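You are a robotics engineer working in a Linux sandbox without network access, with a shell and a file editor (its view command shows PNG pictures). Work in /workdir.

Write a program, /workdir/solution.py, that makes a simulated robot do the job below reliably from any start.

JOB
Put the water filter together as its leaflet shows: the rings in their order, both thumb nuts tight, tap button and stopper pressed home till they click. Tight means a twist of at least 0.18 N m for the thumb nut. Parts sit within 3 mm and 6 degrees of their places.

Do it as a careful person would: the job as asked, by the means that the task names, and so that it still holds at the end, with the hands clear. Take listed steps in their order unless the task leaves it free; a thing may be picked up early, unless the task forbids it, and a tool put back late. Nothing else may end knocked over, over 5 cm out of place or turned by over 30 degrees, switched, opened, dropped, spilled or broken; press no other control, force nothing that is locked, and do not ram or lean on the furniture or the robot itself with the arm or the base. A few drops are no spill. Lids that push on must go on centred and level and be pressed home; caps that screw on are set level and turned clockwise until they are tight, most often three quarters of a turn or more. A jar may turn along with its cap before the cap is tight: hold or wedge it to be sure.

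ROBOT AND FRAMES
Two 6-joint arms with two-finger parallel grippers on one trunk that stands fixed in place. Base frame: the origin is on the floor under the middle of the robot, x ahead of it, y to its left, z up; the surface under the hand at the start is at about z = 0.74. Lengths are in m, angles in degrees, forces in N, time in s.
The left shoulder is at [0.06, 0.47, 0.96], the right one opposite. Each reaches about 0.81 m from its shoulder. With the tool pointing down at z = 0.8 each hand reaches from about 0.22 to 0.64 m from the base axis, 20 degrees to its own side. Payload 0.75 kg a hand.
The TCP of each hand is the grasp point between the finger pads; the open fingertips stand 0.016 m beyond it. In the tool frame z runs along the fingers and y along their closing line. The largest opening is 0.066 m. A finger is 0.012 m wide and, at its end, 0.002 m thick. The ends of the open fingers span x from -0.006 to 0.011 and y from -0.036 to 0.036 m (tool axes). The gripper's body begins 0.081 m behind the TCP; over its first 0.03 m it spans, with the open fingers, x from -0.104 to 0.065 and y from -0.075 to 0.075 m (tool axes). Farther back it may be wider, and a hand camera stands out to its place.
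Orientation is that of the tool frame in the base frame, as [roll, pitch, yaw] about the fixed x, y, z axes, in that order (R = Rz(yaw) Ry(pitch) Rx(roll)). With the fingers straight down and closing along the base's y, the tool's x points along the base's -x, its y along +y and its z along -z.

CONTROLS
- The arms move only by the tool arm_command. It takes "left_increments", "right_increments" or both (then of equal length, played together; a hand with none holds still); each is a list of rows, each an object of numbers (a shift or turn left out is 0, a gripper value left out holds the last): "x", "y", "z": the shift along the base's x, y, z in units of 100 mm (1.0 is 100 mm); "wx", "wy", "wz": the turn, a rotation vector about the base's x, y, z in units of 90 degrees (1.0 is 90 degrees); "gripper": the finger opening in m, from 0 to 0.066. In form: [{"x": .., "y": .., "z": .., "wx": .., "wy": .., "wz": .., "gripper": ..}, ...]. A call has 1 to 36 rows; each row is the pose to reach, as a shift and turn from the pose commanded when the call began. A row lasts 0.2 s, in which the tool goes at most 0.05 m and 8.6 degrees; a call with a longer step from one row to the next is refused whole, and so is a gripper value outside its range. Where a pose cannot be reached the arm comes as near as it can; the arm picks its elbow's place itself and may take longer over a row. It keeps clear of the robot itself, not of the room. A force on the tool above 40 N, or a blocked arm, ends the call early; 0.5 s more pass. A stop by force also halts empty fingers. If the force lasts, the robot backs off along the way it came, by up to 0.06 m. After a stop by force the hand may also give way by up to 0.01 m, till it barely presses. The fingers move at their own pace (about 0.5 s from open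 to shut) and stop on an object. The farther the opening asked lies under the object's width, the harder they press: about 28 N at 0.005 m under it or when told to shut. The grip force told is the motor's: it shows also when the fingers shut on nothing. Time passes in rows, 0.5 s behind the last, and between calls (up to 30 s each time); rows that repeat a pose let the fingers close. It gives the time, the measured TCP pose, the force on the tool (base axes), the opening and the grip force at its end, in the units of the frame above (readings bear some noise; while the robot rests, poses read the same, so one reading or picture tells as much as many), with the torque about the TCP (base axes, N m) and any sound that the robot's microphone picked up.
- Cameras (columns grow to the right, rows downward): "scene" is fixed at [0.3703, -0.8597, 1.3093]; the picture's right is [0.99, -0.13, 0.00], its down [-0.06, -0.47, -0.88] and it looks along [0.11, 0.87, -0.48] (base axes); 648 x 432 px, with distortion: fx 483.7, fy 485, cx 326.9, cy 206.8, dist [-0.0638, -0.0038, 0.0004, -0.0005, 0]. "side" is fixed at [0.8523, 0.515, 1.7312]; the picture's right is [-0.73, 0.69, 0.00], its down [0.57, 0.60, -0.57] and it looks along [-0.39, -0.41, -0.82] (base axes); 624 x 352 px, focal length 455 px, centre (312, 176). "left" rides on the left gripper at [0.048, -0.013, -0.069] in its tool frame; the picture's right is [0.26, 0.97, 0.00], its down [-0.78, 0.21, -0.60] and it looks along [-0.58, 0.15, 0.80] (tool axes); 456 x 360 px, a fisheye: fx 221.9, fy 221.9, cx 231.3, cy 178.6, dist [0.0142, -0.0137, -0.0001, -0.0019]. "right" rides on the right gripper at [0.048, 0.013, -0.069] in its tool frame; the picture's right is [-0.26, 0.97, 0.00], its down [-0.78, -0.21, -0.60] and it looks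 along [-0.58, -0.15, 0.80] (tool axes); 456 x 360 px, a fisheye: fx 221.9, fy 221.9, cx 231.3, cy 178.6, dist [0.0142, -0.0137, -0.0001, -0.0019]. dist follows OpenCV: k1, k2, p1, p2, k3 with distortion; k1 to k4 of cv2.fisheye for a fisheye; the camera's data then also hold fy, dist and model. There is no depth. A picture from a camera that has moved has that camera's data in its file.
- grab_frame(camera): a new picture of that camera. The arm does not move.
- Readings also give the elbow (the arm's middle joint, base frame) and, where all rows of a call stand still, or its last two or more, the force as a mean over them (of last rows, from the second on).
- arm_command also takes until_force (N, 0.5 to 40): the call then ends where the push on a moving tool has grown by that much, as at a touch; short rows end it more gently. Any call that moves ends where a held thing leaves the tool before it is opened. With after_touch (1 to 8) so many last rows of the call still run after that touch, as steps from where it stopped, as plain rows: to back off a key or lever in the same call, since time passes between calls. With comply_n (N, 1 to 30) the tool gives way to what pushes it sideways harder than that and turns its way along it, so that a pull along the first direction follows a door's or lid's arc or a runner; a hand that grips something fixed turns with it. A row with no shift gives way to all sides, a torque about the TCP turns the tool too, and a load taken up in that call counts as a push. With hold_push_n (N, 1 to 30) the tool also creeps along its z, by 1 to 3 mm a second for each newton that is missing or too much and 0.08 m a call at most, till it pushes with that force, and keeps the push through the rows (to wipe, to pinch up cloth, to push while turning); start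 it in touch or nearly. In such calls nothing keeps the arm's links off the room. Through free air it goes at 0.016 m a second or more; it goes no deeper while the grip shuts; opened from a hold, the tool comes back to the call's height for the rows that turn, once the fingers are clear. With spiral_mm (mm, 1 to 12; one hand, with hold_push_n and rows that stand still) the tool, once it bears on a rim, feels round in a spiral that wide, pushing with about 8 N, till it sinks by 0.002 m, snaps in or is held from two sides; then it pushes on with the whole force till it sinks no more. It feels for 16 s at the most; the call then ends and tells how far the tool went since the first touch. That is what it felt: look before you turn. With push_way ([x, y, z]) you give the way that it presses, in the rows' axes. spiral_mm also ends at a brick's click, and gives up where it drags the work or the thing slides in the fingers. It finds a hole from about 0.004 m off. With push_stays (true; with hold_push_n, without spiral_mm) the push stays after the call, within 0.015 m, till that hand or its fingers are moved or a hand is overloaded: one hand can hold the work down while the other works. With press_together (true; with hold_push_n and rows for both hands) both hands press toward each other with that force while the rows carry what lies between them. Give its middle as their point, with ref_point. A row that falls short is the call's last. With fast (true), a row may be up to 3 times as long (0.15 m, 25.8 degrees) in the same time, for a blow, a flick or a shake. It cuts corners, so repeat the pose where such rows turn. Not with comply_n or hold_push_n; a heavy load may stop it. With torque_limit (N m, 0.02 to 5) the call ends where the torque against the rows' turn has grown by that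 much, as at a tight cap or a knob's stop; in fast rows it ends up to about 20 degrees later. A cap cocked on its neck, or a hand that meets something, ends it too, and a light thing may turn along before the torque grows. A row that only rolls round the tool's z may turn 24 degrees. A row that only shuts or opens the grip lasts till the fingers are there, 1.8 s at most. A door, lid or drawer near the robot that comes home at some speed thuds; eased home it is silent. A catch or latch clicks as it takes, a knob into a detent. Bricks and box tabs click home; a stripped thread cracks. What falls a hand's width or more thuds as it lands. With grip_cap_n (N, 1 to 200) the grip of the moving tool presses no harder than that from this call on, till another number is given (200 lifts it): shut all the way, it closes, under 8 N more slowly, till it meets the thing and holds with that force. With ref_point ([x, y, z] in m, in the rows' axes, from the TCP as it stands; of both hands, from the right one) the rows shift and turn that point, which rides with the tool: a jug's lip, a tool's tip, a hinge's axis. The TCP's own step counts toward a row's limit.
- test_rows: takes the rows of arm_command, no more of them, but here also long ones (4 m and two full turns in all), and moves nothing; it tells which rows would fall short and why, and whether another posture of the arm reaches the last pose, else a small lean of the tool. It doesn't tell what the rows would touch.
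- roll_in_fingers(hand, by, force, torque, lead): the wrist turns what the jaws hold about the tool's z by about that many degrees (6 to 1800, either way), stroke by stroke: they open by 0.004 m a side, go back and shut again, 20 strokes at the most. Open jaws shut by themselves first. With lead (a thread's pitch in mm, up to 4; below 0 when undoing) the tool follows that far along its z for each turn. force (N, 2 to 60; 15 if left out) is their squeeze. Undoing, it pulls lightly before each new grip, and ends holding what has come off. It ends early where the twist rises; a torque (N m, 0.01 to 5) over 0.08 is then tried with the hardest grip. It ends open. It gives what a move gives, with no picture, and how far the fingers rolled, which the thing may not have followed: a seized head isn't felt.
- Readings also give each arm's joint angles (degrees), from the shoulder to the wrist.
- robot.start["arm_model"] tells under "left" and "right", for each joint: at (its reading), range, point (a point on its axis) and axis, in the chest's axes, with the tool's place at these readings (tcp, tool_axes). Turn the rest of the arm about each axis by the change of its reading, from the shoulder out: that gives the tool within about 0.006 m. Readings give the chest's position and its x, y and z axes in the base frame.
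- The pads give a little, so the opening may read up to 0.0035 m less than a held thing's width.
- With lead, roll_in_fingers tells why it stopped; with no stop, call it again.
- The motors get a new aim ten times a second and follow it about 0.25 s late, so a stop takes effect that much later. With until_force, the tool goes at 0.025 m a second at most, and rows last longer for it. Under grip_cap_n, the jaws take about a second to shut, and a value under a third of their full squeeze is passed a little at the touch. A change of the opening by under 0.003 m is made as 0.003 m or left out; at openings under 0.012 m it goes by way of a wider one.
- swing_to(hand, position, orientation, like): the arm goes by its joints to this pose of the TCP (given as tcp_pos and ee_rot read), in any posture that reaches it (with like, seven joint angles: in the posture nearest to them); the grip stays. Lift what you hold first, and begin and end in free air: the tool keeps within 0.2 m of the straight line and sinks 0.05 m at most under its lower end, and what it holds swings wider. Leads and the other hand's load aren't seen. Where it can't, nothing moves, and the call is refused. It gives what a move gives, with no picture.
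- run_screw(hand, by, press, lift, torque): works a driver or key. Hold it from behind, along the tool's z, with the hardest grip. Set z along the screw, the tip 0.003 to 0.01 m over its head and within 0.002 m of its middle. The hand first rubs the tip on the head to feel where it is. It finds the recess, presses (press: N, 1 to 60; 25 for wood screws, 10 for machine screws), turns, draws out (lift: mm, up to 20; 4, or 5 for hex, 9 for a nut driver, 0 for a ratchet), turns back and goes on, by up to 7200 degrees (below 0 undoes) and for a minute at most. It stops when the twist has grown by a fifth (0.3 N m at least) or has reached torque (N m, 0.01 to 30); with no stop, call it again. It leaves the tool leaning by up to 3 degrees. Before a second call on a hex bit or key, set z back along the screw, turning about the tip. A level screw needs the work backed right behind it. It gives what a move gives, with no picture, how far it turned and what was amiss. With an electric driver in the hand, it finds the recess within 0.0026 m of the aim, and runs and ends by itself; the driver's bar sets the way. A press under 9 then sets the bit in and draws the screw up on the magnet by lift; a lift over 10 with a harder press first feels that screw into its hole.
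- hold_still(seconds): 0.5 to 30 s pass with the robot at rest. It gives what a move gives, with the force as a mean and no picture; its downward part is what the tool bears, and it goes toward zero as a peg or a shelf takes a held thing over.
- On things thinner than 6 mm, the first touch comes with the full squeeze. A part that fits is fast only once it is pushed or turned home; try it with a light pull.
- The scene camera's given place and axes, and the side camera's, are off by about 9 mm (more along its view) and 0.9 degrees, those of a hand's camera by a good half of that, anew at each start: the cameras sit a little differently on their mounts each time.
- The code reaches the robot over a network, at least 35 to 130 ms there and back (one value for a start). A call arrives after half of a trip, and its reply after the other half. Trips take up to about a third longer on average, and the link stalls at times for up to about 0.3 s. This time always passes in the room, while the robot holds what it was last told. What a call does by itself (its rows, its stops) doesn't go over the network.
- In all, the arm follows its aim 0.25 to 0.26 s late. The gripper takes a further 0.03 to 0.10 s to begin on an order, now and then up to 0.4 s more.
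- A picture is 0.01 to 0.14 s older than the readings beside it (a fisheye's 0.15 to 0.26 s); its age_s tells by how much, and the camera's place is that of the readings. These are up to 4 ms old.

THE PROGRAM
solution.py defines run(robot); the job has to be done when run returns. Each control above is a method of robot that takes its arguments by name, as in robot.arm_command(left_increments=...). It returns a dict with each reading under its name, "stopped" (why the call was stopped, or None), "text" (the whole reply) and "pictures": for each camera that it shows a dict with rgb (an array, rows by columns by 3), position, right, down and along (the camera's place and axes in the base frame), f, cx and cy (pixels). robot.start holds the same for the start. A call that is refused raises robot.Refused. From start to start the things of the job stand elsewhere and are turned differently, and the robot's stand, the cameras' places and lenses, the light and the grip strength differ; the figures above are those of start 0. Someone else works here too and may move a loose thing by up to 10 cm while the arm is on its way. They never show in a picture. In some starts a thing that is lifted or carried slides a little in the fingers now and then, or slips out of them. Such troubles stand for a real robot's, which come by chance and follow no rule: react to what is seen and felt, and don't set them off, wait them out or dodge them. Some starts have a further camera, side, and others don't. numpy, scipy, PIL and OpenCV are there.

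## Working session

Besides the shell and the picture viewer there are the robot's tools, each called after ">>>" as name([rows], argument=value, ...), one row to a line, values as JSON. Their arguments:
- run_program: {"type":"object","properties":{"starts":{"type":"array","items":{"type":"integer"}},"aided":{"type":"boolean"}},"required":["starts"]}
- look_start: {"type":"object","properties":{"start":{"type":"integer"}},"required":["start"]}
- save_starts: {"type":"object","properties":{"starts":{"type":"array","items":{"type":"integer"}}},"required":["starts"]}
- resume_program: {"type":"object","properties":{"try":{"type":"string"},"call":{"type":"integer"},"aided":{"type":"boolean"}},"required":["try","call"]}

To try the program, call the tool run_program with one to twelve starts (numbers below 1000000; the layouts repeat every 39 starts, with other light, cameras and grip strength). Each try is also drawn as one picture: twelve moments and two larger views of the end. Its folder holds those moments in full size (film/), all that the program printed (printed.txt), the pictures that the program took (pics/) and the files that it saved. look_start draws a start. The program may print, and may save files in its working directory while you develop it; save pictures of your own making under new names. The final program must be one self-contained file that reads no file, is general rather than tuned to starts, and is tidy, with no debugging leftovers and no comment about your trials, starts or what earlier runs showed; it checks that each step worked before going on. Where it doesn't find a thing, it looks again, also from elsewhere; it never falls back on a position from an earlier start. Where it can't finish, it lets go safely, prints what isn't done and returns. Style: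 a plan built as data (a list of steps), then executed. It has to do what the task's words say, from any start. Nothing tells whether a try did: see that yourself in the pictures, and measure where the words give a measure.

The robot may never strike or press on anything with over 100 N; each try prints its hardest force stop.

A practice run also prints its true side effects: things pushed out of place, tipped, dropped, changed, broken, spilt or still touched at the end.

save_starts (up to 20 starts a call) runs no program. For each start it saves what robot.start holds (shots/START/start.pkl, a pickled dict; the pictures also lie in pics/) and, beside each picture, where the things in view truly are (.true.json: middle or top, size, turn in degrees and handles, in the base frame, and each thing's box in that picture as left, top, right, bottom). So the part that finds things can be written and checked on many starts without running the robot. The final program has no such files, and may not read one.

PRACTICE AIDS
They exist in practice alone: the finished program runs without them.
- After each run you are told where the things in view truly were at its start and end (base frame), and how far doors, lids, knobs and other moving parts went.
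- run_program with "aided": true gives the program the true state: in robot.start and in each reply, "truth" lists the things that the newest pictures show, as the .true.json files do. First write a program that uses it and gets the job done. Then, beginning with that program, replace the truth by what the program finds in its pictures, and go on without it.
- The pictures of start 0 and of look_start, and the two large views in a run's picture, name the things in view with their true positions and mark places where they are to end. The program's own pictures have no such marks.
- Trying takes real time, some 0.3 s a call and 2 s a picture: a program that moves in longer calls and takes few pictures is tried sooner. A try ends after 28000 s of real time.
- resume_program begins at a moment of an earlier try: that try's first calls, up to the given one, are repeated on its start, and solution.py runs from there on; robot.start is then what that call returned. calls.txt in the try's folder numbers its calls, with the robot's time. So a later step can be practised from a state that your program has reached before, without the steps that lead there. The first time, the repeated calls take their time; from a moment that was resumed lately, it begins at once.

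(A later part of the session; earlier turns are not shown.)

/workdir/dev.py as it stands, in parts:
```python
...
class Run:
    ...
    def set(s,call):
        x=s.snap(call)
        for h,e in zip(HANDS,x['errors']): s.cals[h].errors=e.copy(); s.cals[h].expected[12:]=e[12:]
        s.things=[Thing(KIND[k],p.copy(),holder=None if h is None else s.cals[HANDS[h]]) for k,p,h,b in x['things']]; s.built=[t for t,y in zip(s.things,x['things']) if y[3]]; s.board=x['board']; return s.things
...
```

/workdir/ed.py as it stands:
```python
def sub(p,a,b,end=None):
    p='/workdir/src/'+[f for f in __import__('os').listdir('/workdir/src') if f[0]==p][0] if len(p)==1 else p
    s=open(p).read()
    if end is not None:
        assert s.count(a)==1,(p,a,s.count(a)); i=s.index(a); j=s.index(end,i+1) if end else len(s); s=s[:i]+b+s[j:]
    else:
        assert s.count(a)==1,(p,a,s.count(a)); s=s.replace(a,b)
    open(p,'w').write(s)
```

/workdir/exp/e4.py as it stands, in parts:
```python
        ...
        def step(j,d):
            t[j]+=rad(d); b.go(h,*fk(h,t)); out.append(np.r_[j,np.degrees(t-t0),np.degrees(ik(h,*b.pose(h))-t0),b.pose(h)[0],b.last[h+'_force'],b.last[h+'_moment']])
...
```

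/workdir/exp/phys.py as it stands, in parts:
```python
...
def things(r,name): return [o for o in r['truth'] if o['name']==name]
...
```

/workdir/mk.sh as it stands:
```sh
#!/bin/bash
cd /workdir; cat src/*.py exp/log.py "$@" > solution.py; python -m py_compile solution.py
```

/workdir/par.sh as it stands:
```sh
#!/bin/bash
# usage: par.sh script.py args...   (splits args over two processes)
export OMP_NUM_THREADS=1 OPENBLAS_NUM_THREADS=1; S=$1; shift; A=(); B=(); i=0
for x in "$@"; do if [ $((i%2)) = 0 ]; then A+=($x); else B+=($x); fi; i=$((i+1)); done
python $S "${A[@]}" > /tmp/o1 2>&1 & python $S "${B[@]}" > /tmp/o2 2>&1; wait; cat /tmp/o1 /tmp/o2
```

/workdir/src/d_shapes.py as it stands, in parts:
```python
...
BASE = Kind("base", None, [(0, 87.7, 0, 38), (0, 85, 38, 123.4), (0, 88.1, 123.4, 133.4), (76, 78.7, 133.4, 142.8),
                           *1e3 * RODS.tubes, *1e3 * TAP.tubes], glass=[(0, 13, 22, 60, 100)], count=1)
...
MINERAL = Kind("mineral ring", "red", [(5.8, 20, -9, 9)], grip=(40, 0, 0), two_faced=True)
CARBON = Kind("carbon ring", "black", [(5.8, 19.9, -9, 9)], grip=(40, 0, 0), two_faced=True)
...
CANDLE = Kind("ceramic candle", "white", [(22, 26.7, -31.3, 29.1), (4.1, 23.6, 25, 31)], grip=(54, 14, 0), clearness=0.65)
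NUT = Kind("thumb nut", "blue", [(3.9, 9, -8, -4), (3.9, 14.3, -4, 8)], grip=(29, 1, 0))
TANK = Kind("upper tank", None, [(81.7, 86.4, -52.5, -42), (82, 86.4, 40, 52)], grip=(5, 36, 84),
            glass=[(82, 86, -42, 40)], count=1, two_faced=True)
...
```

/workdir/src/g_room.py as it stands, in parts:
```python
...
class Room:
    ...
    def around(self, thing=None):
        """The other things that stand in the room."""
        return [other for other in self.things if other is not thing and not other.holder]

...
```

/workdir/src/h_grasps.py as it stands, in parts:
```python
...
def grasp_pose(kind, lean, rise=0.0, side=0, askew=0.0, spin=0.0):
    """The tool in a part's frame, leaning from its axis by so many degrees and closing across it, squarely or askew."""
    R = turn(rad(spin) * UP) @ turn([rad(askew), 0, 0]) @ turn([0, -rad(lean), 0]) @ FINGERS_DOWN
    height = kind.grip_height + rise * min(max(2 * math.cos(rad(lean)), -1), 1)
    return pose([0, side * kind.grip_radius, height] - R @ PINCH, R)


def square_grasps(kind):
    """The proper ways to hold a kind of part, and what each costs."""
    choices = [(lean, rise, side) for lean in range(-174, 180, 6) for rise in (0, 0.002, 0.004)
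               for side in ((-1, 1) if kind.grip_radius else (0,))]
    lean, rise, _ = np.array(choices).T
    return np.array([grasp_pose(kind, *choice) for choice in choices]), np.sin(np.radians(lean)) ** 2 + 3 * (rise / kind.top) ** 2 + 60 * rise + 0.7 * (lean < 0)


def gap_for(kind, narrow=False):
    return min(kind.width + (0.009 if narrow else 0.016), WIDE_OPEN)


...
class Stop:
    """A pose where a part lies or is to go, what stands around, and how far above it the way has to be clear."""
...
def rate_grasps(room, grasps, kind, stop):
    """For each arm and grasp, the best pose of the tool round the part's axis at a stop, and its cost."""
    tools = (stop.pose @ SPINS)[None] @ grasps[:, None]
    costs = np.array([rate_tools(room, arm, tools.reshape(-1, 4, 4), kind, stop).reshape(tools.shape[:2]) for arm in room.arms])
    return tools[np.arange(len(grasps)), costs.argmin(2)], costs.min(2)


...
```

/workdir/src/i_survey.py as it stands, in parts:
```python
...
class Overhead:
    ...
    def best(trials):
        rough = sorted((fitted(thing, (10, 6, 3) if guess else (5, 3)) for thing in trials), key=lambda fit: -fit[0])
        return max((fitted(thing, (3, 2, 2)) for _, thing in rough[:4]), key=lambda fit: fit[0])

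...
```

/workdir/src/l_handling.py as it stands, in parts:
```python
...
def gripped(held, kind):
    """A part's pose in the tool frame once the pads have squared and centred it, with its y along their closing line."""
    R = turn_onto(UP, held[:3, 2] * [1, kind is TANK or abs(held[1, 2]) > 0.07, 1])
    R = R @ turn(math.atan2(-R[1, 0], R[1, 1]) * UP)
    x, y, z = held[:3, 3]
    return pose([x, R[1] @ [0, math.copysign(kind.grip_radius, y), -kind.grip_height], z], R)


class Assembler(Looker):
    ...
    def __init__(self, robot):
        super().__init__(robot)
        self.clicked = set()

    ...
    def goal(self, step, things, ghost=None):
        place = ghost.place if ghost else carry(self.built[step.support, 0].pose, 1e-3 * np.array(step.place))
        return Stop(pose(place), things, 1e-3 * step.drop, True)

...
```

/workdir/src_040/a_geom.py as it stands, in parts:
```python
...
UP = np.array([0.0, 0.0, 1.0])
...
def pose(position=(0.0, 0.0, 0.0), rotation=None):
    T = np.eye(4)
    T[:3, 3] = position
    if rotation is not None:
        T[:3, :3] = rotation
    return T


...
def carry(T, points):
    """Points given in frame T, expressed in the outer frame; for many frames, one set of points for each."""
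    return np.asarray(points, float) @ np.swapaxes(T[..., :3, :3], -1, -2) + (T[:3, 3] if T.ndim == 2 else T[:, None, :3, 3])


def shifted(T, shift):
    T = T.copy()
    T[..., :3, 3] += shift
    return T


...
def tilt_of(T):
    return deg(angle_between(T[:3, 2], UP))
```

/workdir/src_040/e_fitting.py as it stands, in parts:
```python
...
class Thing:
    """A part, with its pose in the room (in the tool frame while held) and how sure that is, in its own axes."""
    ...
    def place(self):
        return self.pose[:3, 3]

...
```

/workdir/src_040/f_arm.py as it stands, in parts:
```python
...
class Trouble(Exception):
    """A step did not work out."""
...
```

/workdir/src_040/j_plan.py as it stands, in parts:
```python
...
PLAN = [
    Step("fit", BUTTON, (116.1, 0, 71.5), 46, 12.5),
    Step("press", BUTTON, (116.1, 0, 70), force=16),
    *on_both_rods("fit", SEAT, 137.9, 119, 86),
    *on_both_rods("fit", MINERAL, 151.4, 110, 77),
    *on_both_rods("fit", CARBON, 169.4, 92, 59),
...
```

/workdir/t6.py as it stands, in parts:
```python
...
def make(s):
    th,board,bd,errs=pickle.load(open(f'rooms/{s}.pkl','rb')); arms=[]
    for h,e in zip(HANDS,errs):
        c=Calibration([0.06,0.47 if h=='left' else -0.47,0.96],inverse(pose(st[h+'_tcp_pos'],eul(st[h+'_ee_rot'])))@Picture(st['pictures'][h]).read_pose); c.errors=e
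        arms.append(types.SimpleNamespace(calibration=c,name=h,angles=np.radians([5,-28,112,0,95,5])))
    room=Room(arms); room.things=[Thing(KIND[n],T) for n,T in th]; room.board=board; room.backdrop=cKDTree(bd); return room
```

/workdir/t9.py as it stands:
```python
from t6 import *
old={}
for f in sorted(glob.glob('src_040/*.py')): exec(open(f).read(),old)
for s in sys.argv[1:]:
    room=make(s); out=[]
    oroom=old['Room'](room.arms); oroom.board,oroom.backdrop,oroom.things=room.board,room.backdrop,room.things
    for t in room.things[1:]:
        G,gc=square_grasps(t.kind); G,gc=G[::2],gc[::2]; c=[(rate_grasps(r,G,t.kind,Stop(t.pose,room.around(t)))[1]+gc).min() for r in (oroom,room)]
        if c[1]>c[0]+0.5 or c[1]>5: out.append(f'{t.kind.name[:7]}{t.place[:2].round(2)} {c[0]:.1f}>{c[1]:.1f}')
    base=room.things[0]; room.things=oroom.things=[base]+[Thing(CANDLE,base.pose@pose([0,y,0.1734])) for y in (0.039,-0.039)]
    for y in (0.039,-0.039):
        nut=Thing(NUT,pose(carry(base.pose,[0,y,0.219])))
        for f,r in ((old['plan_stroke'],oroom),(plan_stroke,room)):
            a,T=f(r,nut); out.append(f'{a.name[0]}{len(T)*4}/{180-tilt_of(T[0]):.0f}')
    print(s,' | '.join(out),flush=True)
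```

View /workdir/v/a.png

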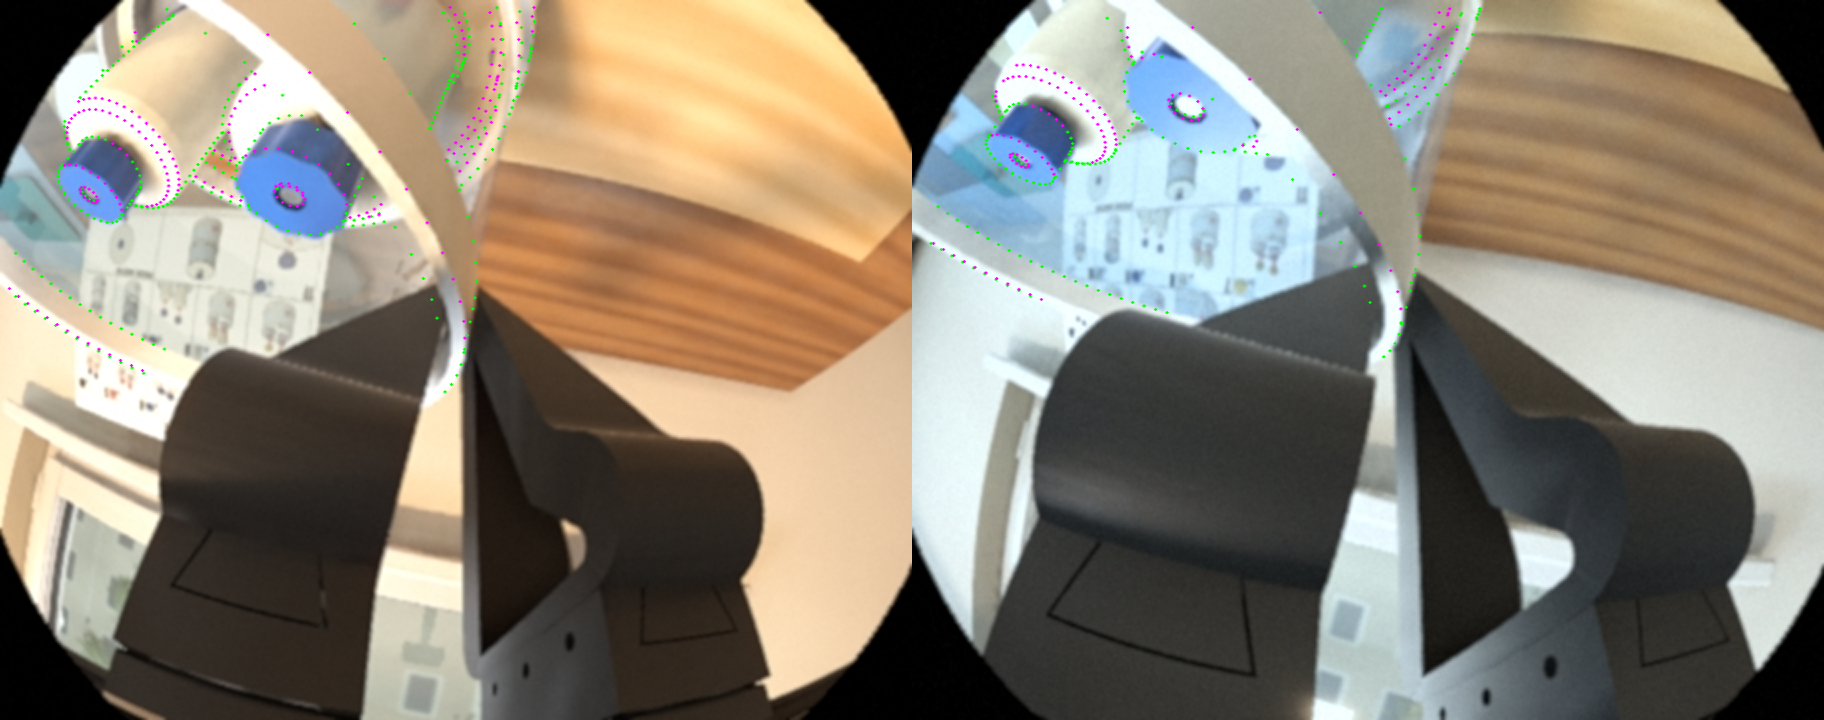

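```bash
cd /workdir; rm -rf src_043; cp -r src src_043; python - <<'E'
from ed import sub
# clicks
sub('l', '''    def __init__(self, robot):
        super().__init__(robot)
        self.clicked = set()

''', '''    def clicked(self):
        """Whether a click was heard since the last part was picked up."""
        return any(arm.clicked for arm in self.arms)

''')
sub('l', '''        thing.pose, thing.holder, arm.held = gripped(''', '''        for each in self.arms:
            each.clicked = False
        thing.pose, thing.holder, arm.held = gripped(''')
sub('l', "        snaps, measured = arm.snaps, False\n", "        measured = False\n")
sub('l', '''                if arm.snaps > snaps:
                    self.clicked.add(step.kind)
''', '')
sub('l', '''        part = self.built[step.slot]
        if step.kind in self.clicked:
            return
''', '''        part = self.built[step.slot]
        if not self.clicked():
            self.push_on(part, step.force)
        if not self.clicked():
            raise Trouble(f"the {step.kind.name} did not click")
        part.pose = shifted(part.pose, UP * (self.goal(step, []).pose[2, 3] - part.place[2]))

    def push_on(self, part, most):
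        """Pushes on a part with the shut fingertips, harder and harder till it clicks."""
''')
sub('l', '''        """Presses a part home with the shut fingertips, harder and harder till it clicks."""''', '''        """Presses a part home, unless it has clicked home already."""''')
sub('l', "turns = [grasp_pose(step.kind, lean)", "turns = [grasp_pose(part.kind, lean)")
sub('l', "rate_grasps(self.room, touches, step.kind,", "rate_grasps(self.room, touches, part.kind,")
sub('l', '''            raise Trouble(f"the {step.kind.name} is out of reach")
        arm = self.arms[best[0]]''', '''            raise Trouble(f"the {part.kind.name} is out of reach")
        arm = self.arms[best[0]]''')
sub('l', "        snaps = arm.snaps\n        arm.lower", "        arm.lower")
sub('l', '''np.arange(4, step.force + 1, 4):
            if arm.snaps == snaps:''', '''np.arange(4, most + 1, 4):
            if not self.clicked():''')
sub('l', '''        if arm.snaps == snaps:
            raise Trouble(f"the {step.kind.name} did not click")
        self.clicked.add(step.kind)
        part.pose = shifted(part.pose, UP * (self.goal(step, []).pose[2, 3] - part.place[2]))

    def see_nut''', '''
    def see_nut''')
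sub('f', "self.held, self.snaps = None, 0", "self.held, self.clicked = None, False")
sub('f', '''self.snaps += "snap" in str(reply.get("heard"))''', '''self.clicked |= "snap" in str(reply.get("heard"))''')
# tank in hand
sub('l', "if score < 0.3 or arm.opening < 0.5 * thing.kind.width:", "if score < (0.2 if thing.kind is TANK else 0.3) or arm.opening < 0.5 * thing.kind.width:")
# hand model
sub('g', "-1.9 - 0.36 * min(back, 73)", "-1.9 - 0.36 * back")
sub('g', "[(-55, 0, -122, 18), (0, 0, -120, 31)", "[(-60, 0, -121, 19), (-38, 0, -119, 18), (0, 0, -120, 31)")
sub('g', '''things=None, leeway=0.0):
        """For each posture the least room that the arm and its load keep, at most 0.03."""''', '''things=None, leeway=0.0, wary=False):
        """For each posture the least room that the arm and its load keep, at most 0.03.

        If wary, only half of the room counts that is left behind the fingers."""''')
sub('g', "            room[index] = gaps.min(1).clip(max=0.03)", "            room[index] = np.minimum(gaps, gaps / (1 + wary * (radii > 0.003))).min(1).clip(max=0.03)")
sub('h', "gap_for(kind, stop.final), things=things))", "gap_for(kind, stop.final), things=things, wary=True))")
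E
grep -n "snaps" src/*.py; sed -n '/def press/,/def see_nut/p' src/l_handling.py
sed -i "s#src_040/#src_043/#" t9.py; cat t6.py | head -40
```

```text
    def press(self, step):
        """Presses a part home, unless it has clicked home already."""
        part = self.built[step.slot]
        if not self.clicked():
            self.push_on(part, step.force)
        if not self.clicked():
            raise Trouble(f"the {step.kind.name} did not click")
        part.pose = shifted(part.pose, UP * (self.goal(step, []).pose[2, 3] - part.place[2]))

    def push_on(self, part, most):
        """Pushes on a part with the shut fingertips, harder and harder till it clicks."""
        turns = [grasp_pose(part.kind, lean)[:3, :3] for lean in range(6, 66, 6)]
        touches = np.array([pose((part.kind.top + 0.008) * UP - R @ FINGERTIP, R) for R in turns])
        tools, costs = rate_grasps(self.room, touches, part.kind, Stop(part.pose, self.room.around(part), final=True))
        best = np.unravel_index((costs + 0.1 * np.arange(len(turns))).argmin(), costs.shape)
        if not np.isfinite(costs[best]):
            raise Trouble(f"the {part.kind.name} is out of reach")
        arm = self.arms[best[0]]
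        self.travel(arm, arm.calibration.angles(shifted(tools[best], 0.035 * UP)), WIDE_OPEN)
        tool = shifted(tools[best], self.confirm(arm, part))
        arm.set_grip(0)
        arm.close_in(tool, FINGERTIP)
        arm.lower(arm.tool[2, 3] - 0.016)
        touching = arm.angles[None]
        for force in np.arange(4, most + 1, 4):
            if not self.clicked():
                arm.follow(touching, push=-force * UP, checks=0)
        arm.relax()
        self.rise(arm, HEADROOM)

    def see_nut(self, arm, nut):
from dev import *
import types
st=load(0)
def make(s):
    th,board,bd,errs=pickle.load(open(f'rooms/{s}.pkl','rb')); arms=[]
    for h,e in zip(HANDS,errs):
        c=Calibration([0.06,0.47 if h=='left' else -0.47,0.96],inverse(pose(st[h+'_tcp_pos'],eul(st[h+'_ee_rot'])))@Picture(st['pictures'][h]).read_pose); c.errors=e
        arms.append(types.SimpleNamespace(calibration=c,name=h,angles=np.radians([5,-28,112,0,95,5])))
    room=Room(arms); room.things=[Thing(KIND[n],T) for n,T in th]; room.board=board; room.backdrop=cKDTree(bd); return room
```

```bash
cd /workdir; time ./par.sh t9.py 1 10 11 12 13 17 2 20 22 23 24 25 26 28 29 30 31 32 35 37 5 6 7 9
```

```text
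Traceback (most recent call last):
  File "/workdir/t9.py", line 8, in <module>
    G,gc=square_grasps(t.kind); G,gc=G[::2],gc[::2]; c=[(rate_grasps(r,G,t.kind,Stop(t.pose,room.around(t)))[1]+gc).min() for r in (oroom,room)]
                                                         ~~~~~~~~~~~^^^^^^^^^^^^^^^^^^^^^^^^^^^^^^^^^^^^^^^^
  File "/workdir/src/h_grasps.py", line 71, in rate_grasps
    costs = np.array([rate_tools(room, arm, tools.reshape(-1, 4, 4), kind, stop).reshape(tools.shape[:2]) for arm in room.arms])
                      ~~~~~~~~~~^^^^^^^^^^^^^^^^^^^^^^^^^^^^^^^^^^^^^^^^^^^^^^^^
  File "/workdir/src/h_grasps.py", line 63, in rate_tools
    least[index] = np.minimum(least[index], room.clearance(arm, postures, gap_for(kind, stop.final), things=things, wary=True))
                                            ~~~~~~~~~~~~~~^^^^^^^^^^^^^^^^^^^^^^^^^^^^^^^^^^^^^^^^^^^^^^^^^^^^^^^^^^^^^^^^^^^^
TypeError: Room.clearance() got an unexpected keyword argument 'wary'
Traceback (most recent call last):
  File "/workdir/t9.py", line 8, in <module>
    G,gc=square_grasps(t.kind); G,gc=G[::2],gc[::2]; c=[(rate_grasps(r,G,t.kind,Stop(t.pose,room.around(t)))[1]+gc).min() for r in (oroom,room)]
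                                                         ~~~~~~~~~~~^^^^^^^^^^^^^^^^^^^^^^^^^^^^^^^^^^^^^^^^
  File "/workdir/src/h_grasps.py", line 71, in rate_grasps
    costs = np.array([rate_tools(room, arm, tools.reshape(-1, 4, 4), kind, stop).reshape(tools.shape[:2]) for arm in room.arms])
                      ~~~~~~~~~~^^^^^^^^^^^^^^^^^^^^^^^^^^^^^^^^^^^^^^^^^^^^^^^^
  File "/workdir/src/h_grasps.py", line 63, in rate_tools
    least[index] = np.minimum(least[index], room.clearance(arm, postures, gap_for(kind, stop.final), things=things, wary=True))
                                            ~~~~~~~~~~~~~~^^^^^^^^^^^^^^^^^^^^^^^^^^^^^^^^^^^^^^^^^^^^^^^^^^^^^^^^^^^^^^^^^^^^
TypeError: Room.clearance() got an unexpected keyword argument 'wary'
real	0m1.067s
user	0m1.862s
sys	0m0.183s
```

```bash
cd /workdir; cat > t9.py <<'E'
from t6 import *
old={}
for f in sorted(glob.glob('src_043/*.py')): exec(open(f).read(),old)
for s in sys.argv[1:]:
    room=make(s); out=[]
    oroom=old['Room'](room.arms); oroom.board,oroom.backdrop,oroom.things=room.board,room.backdrop,room.things
    def both(kind,stop):
        G,gc=square_grasps(kind); G,gc=G[::2],gc[::2]
        return [(f(r,G,kind,stop)[1]+gc).min() for f,r in ((old['rate_grasps'],oroom),(rate_grasps,room))]
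    for t in room.things[1:]:
        c=both(t.kind,Stop(t.pose,room.around(t)))
        if c[1]>c[0]+0.7 or c[1]>5: out.append(f'{t.kind.name[:7]}{t.place[:2].round(2)} {c[0]:.1f}>{c[1]:.1f}')
    base=room.things[0]; sup={BASE:base}; built=[base]
    for step in PLAN:
        if step.action=='fit':
            g=sup[step.kind]=Thing(step.kind,sup[step.support].pose@pose(1e-3*np.array(step.place)))
            if step.kind not in (MINERAL,CARBON):
                c=both(g.kind,Stop(pose(g.place),built,1e-3*step.drop,True))
                if c[1]>c[0]+0.7 or c[1]>5: out.append(f'G:{g.kind.name[:7]} {c[0]:.1f}>{c[1]:.1f}')
            built=built+[g]
    room.things=oroom.things=[base]+[Thing(CANDLE,base.pose@pose([0,y,0.1734])) for y in (0.039,-0.039)]
    for y in (0.039,-0.039):
        nut=Thing(NUT,pose(carry(base.pose,[0,y,0.219])))
        for f,r in ((old['plan_stroke'],oroom),(plan_stroke,room)):
            a,T=f(r,nut); out.append(f'{a.name[0]}{len(T)*4}/{180-tilt_of(T[0]):.0f}')
    print(s,' | '.join(out),flush=True)
E
time ./par.sh t9.py 1 10 11 12 13 17 2 20 22 23 24 25 26 28 29 30 31 32 35 37 5 6 7 9
```

```text
1 tap but[0.63 0.1 ] 4.5>inf | r120/30 | r120/30 | l104/42 | l104/42
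11 tap but[0.67 0.16] 3.6>4.3 | r116/42 | r116/42 | l124/42 | l124/42
13 tap but[ 0.57 -0.02] inf>inf | r164/12 | r164/12 | l132/24 | l132/24
2 r104/42 | r104/42 | l124/30 | l124/30
22 G:rubber  inf>inf | r44/54 | r44/54 | r88/48 | r88/48
24 carbon [0.63 0.1 ] inf>inf | tap but[ 0.65 -0.06] inf>inf | r136/30 | r136/30 | r104/42 | r104/42
26 r196/6 | r196/6 | r128/30 | r128/30
29 filler [ 0.66 -0.08] 5.3>5.5 | r144/24 | r144/24 | l116/36 | l116/36
31 r112/42 | r112/42 | l92/48 | l92/48
35 carbon [ 0.17 -0.31] inf>inf | r160/18 | r160/18 | l156/18 | l156/18
5 tap but[0.62 0.1 ] inf>inf | r108/48 | r108/48 | l72/48 | l72/48
7 r76/48 | r76/48 | l92/48 | l92/48
10 l128/24 | l128/24 | l240/0 | l240/0
12 tap but[ 0.63 -0.04] inf>inf | r132/30 | r132/30 | l132/36 | l132/36
17 ceramic[ 0.63 -0.01] inf>inf | r140/18 | r140/18 | l116/42 | l116/42
20 r120/36 | r120/36 | r92/48 | r92/48
23 mineral[0.47 0.2 ] 1.7>4.1 | l116/30 | l116/30 | l168/12 | l168/12
25 r128/24 | r128/24 | l108/42 | l108/42
28 r168/6 | r168/6 | r116/30 | r116/30
30 r104/48 | r104/48 | l108/48 | l108/48
32 l116/42 | l116/42 | l140/24 | l140/24
37 tap but[ 0.63 -0.03] inf>inf | r240/0 | r240/0 | r144/24 | r144/24
6 filler [ 0.68 -0.08] inf>inf | r240/0 | r240/0 | r140/24 | r140/24
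9 l84/48 | l84/48 | l120/42 | l120/42
real	3m10.499s
user	5m53.535s
sys	0m12.948s
```

```bash
cd /workdir; ./mk.sh
```

```text
(no output)
```

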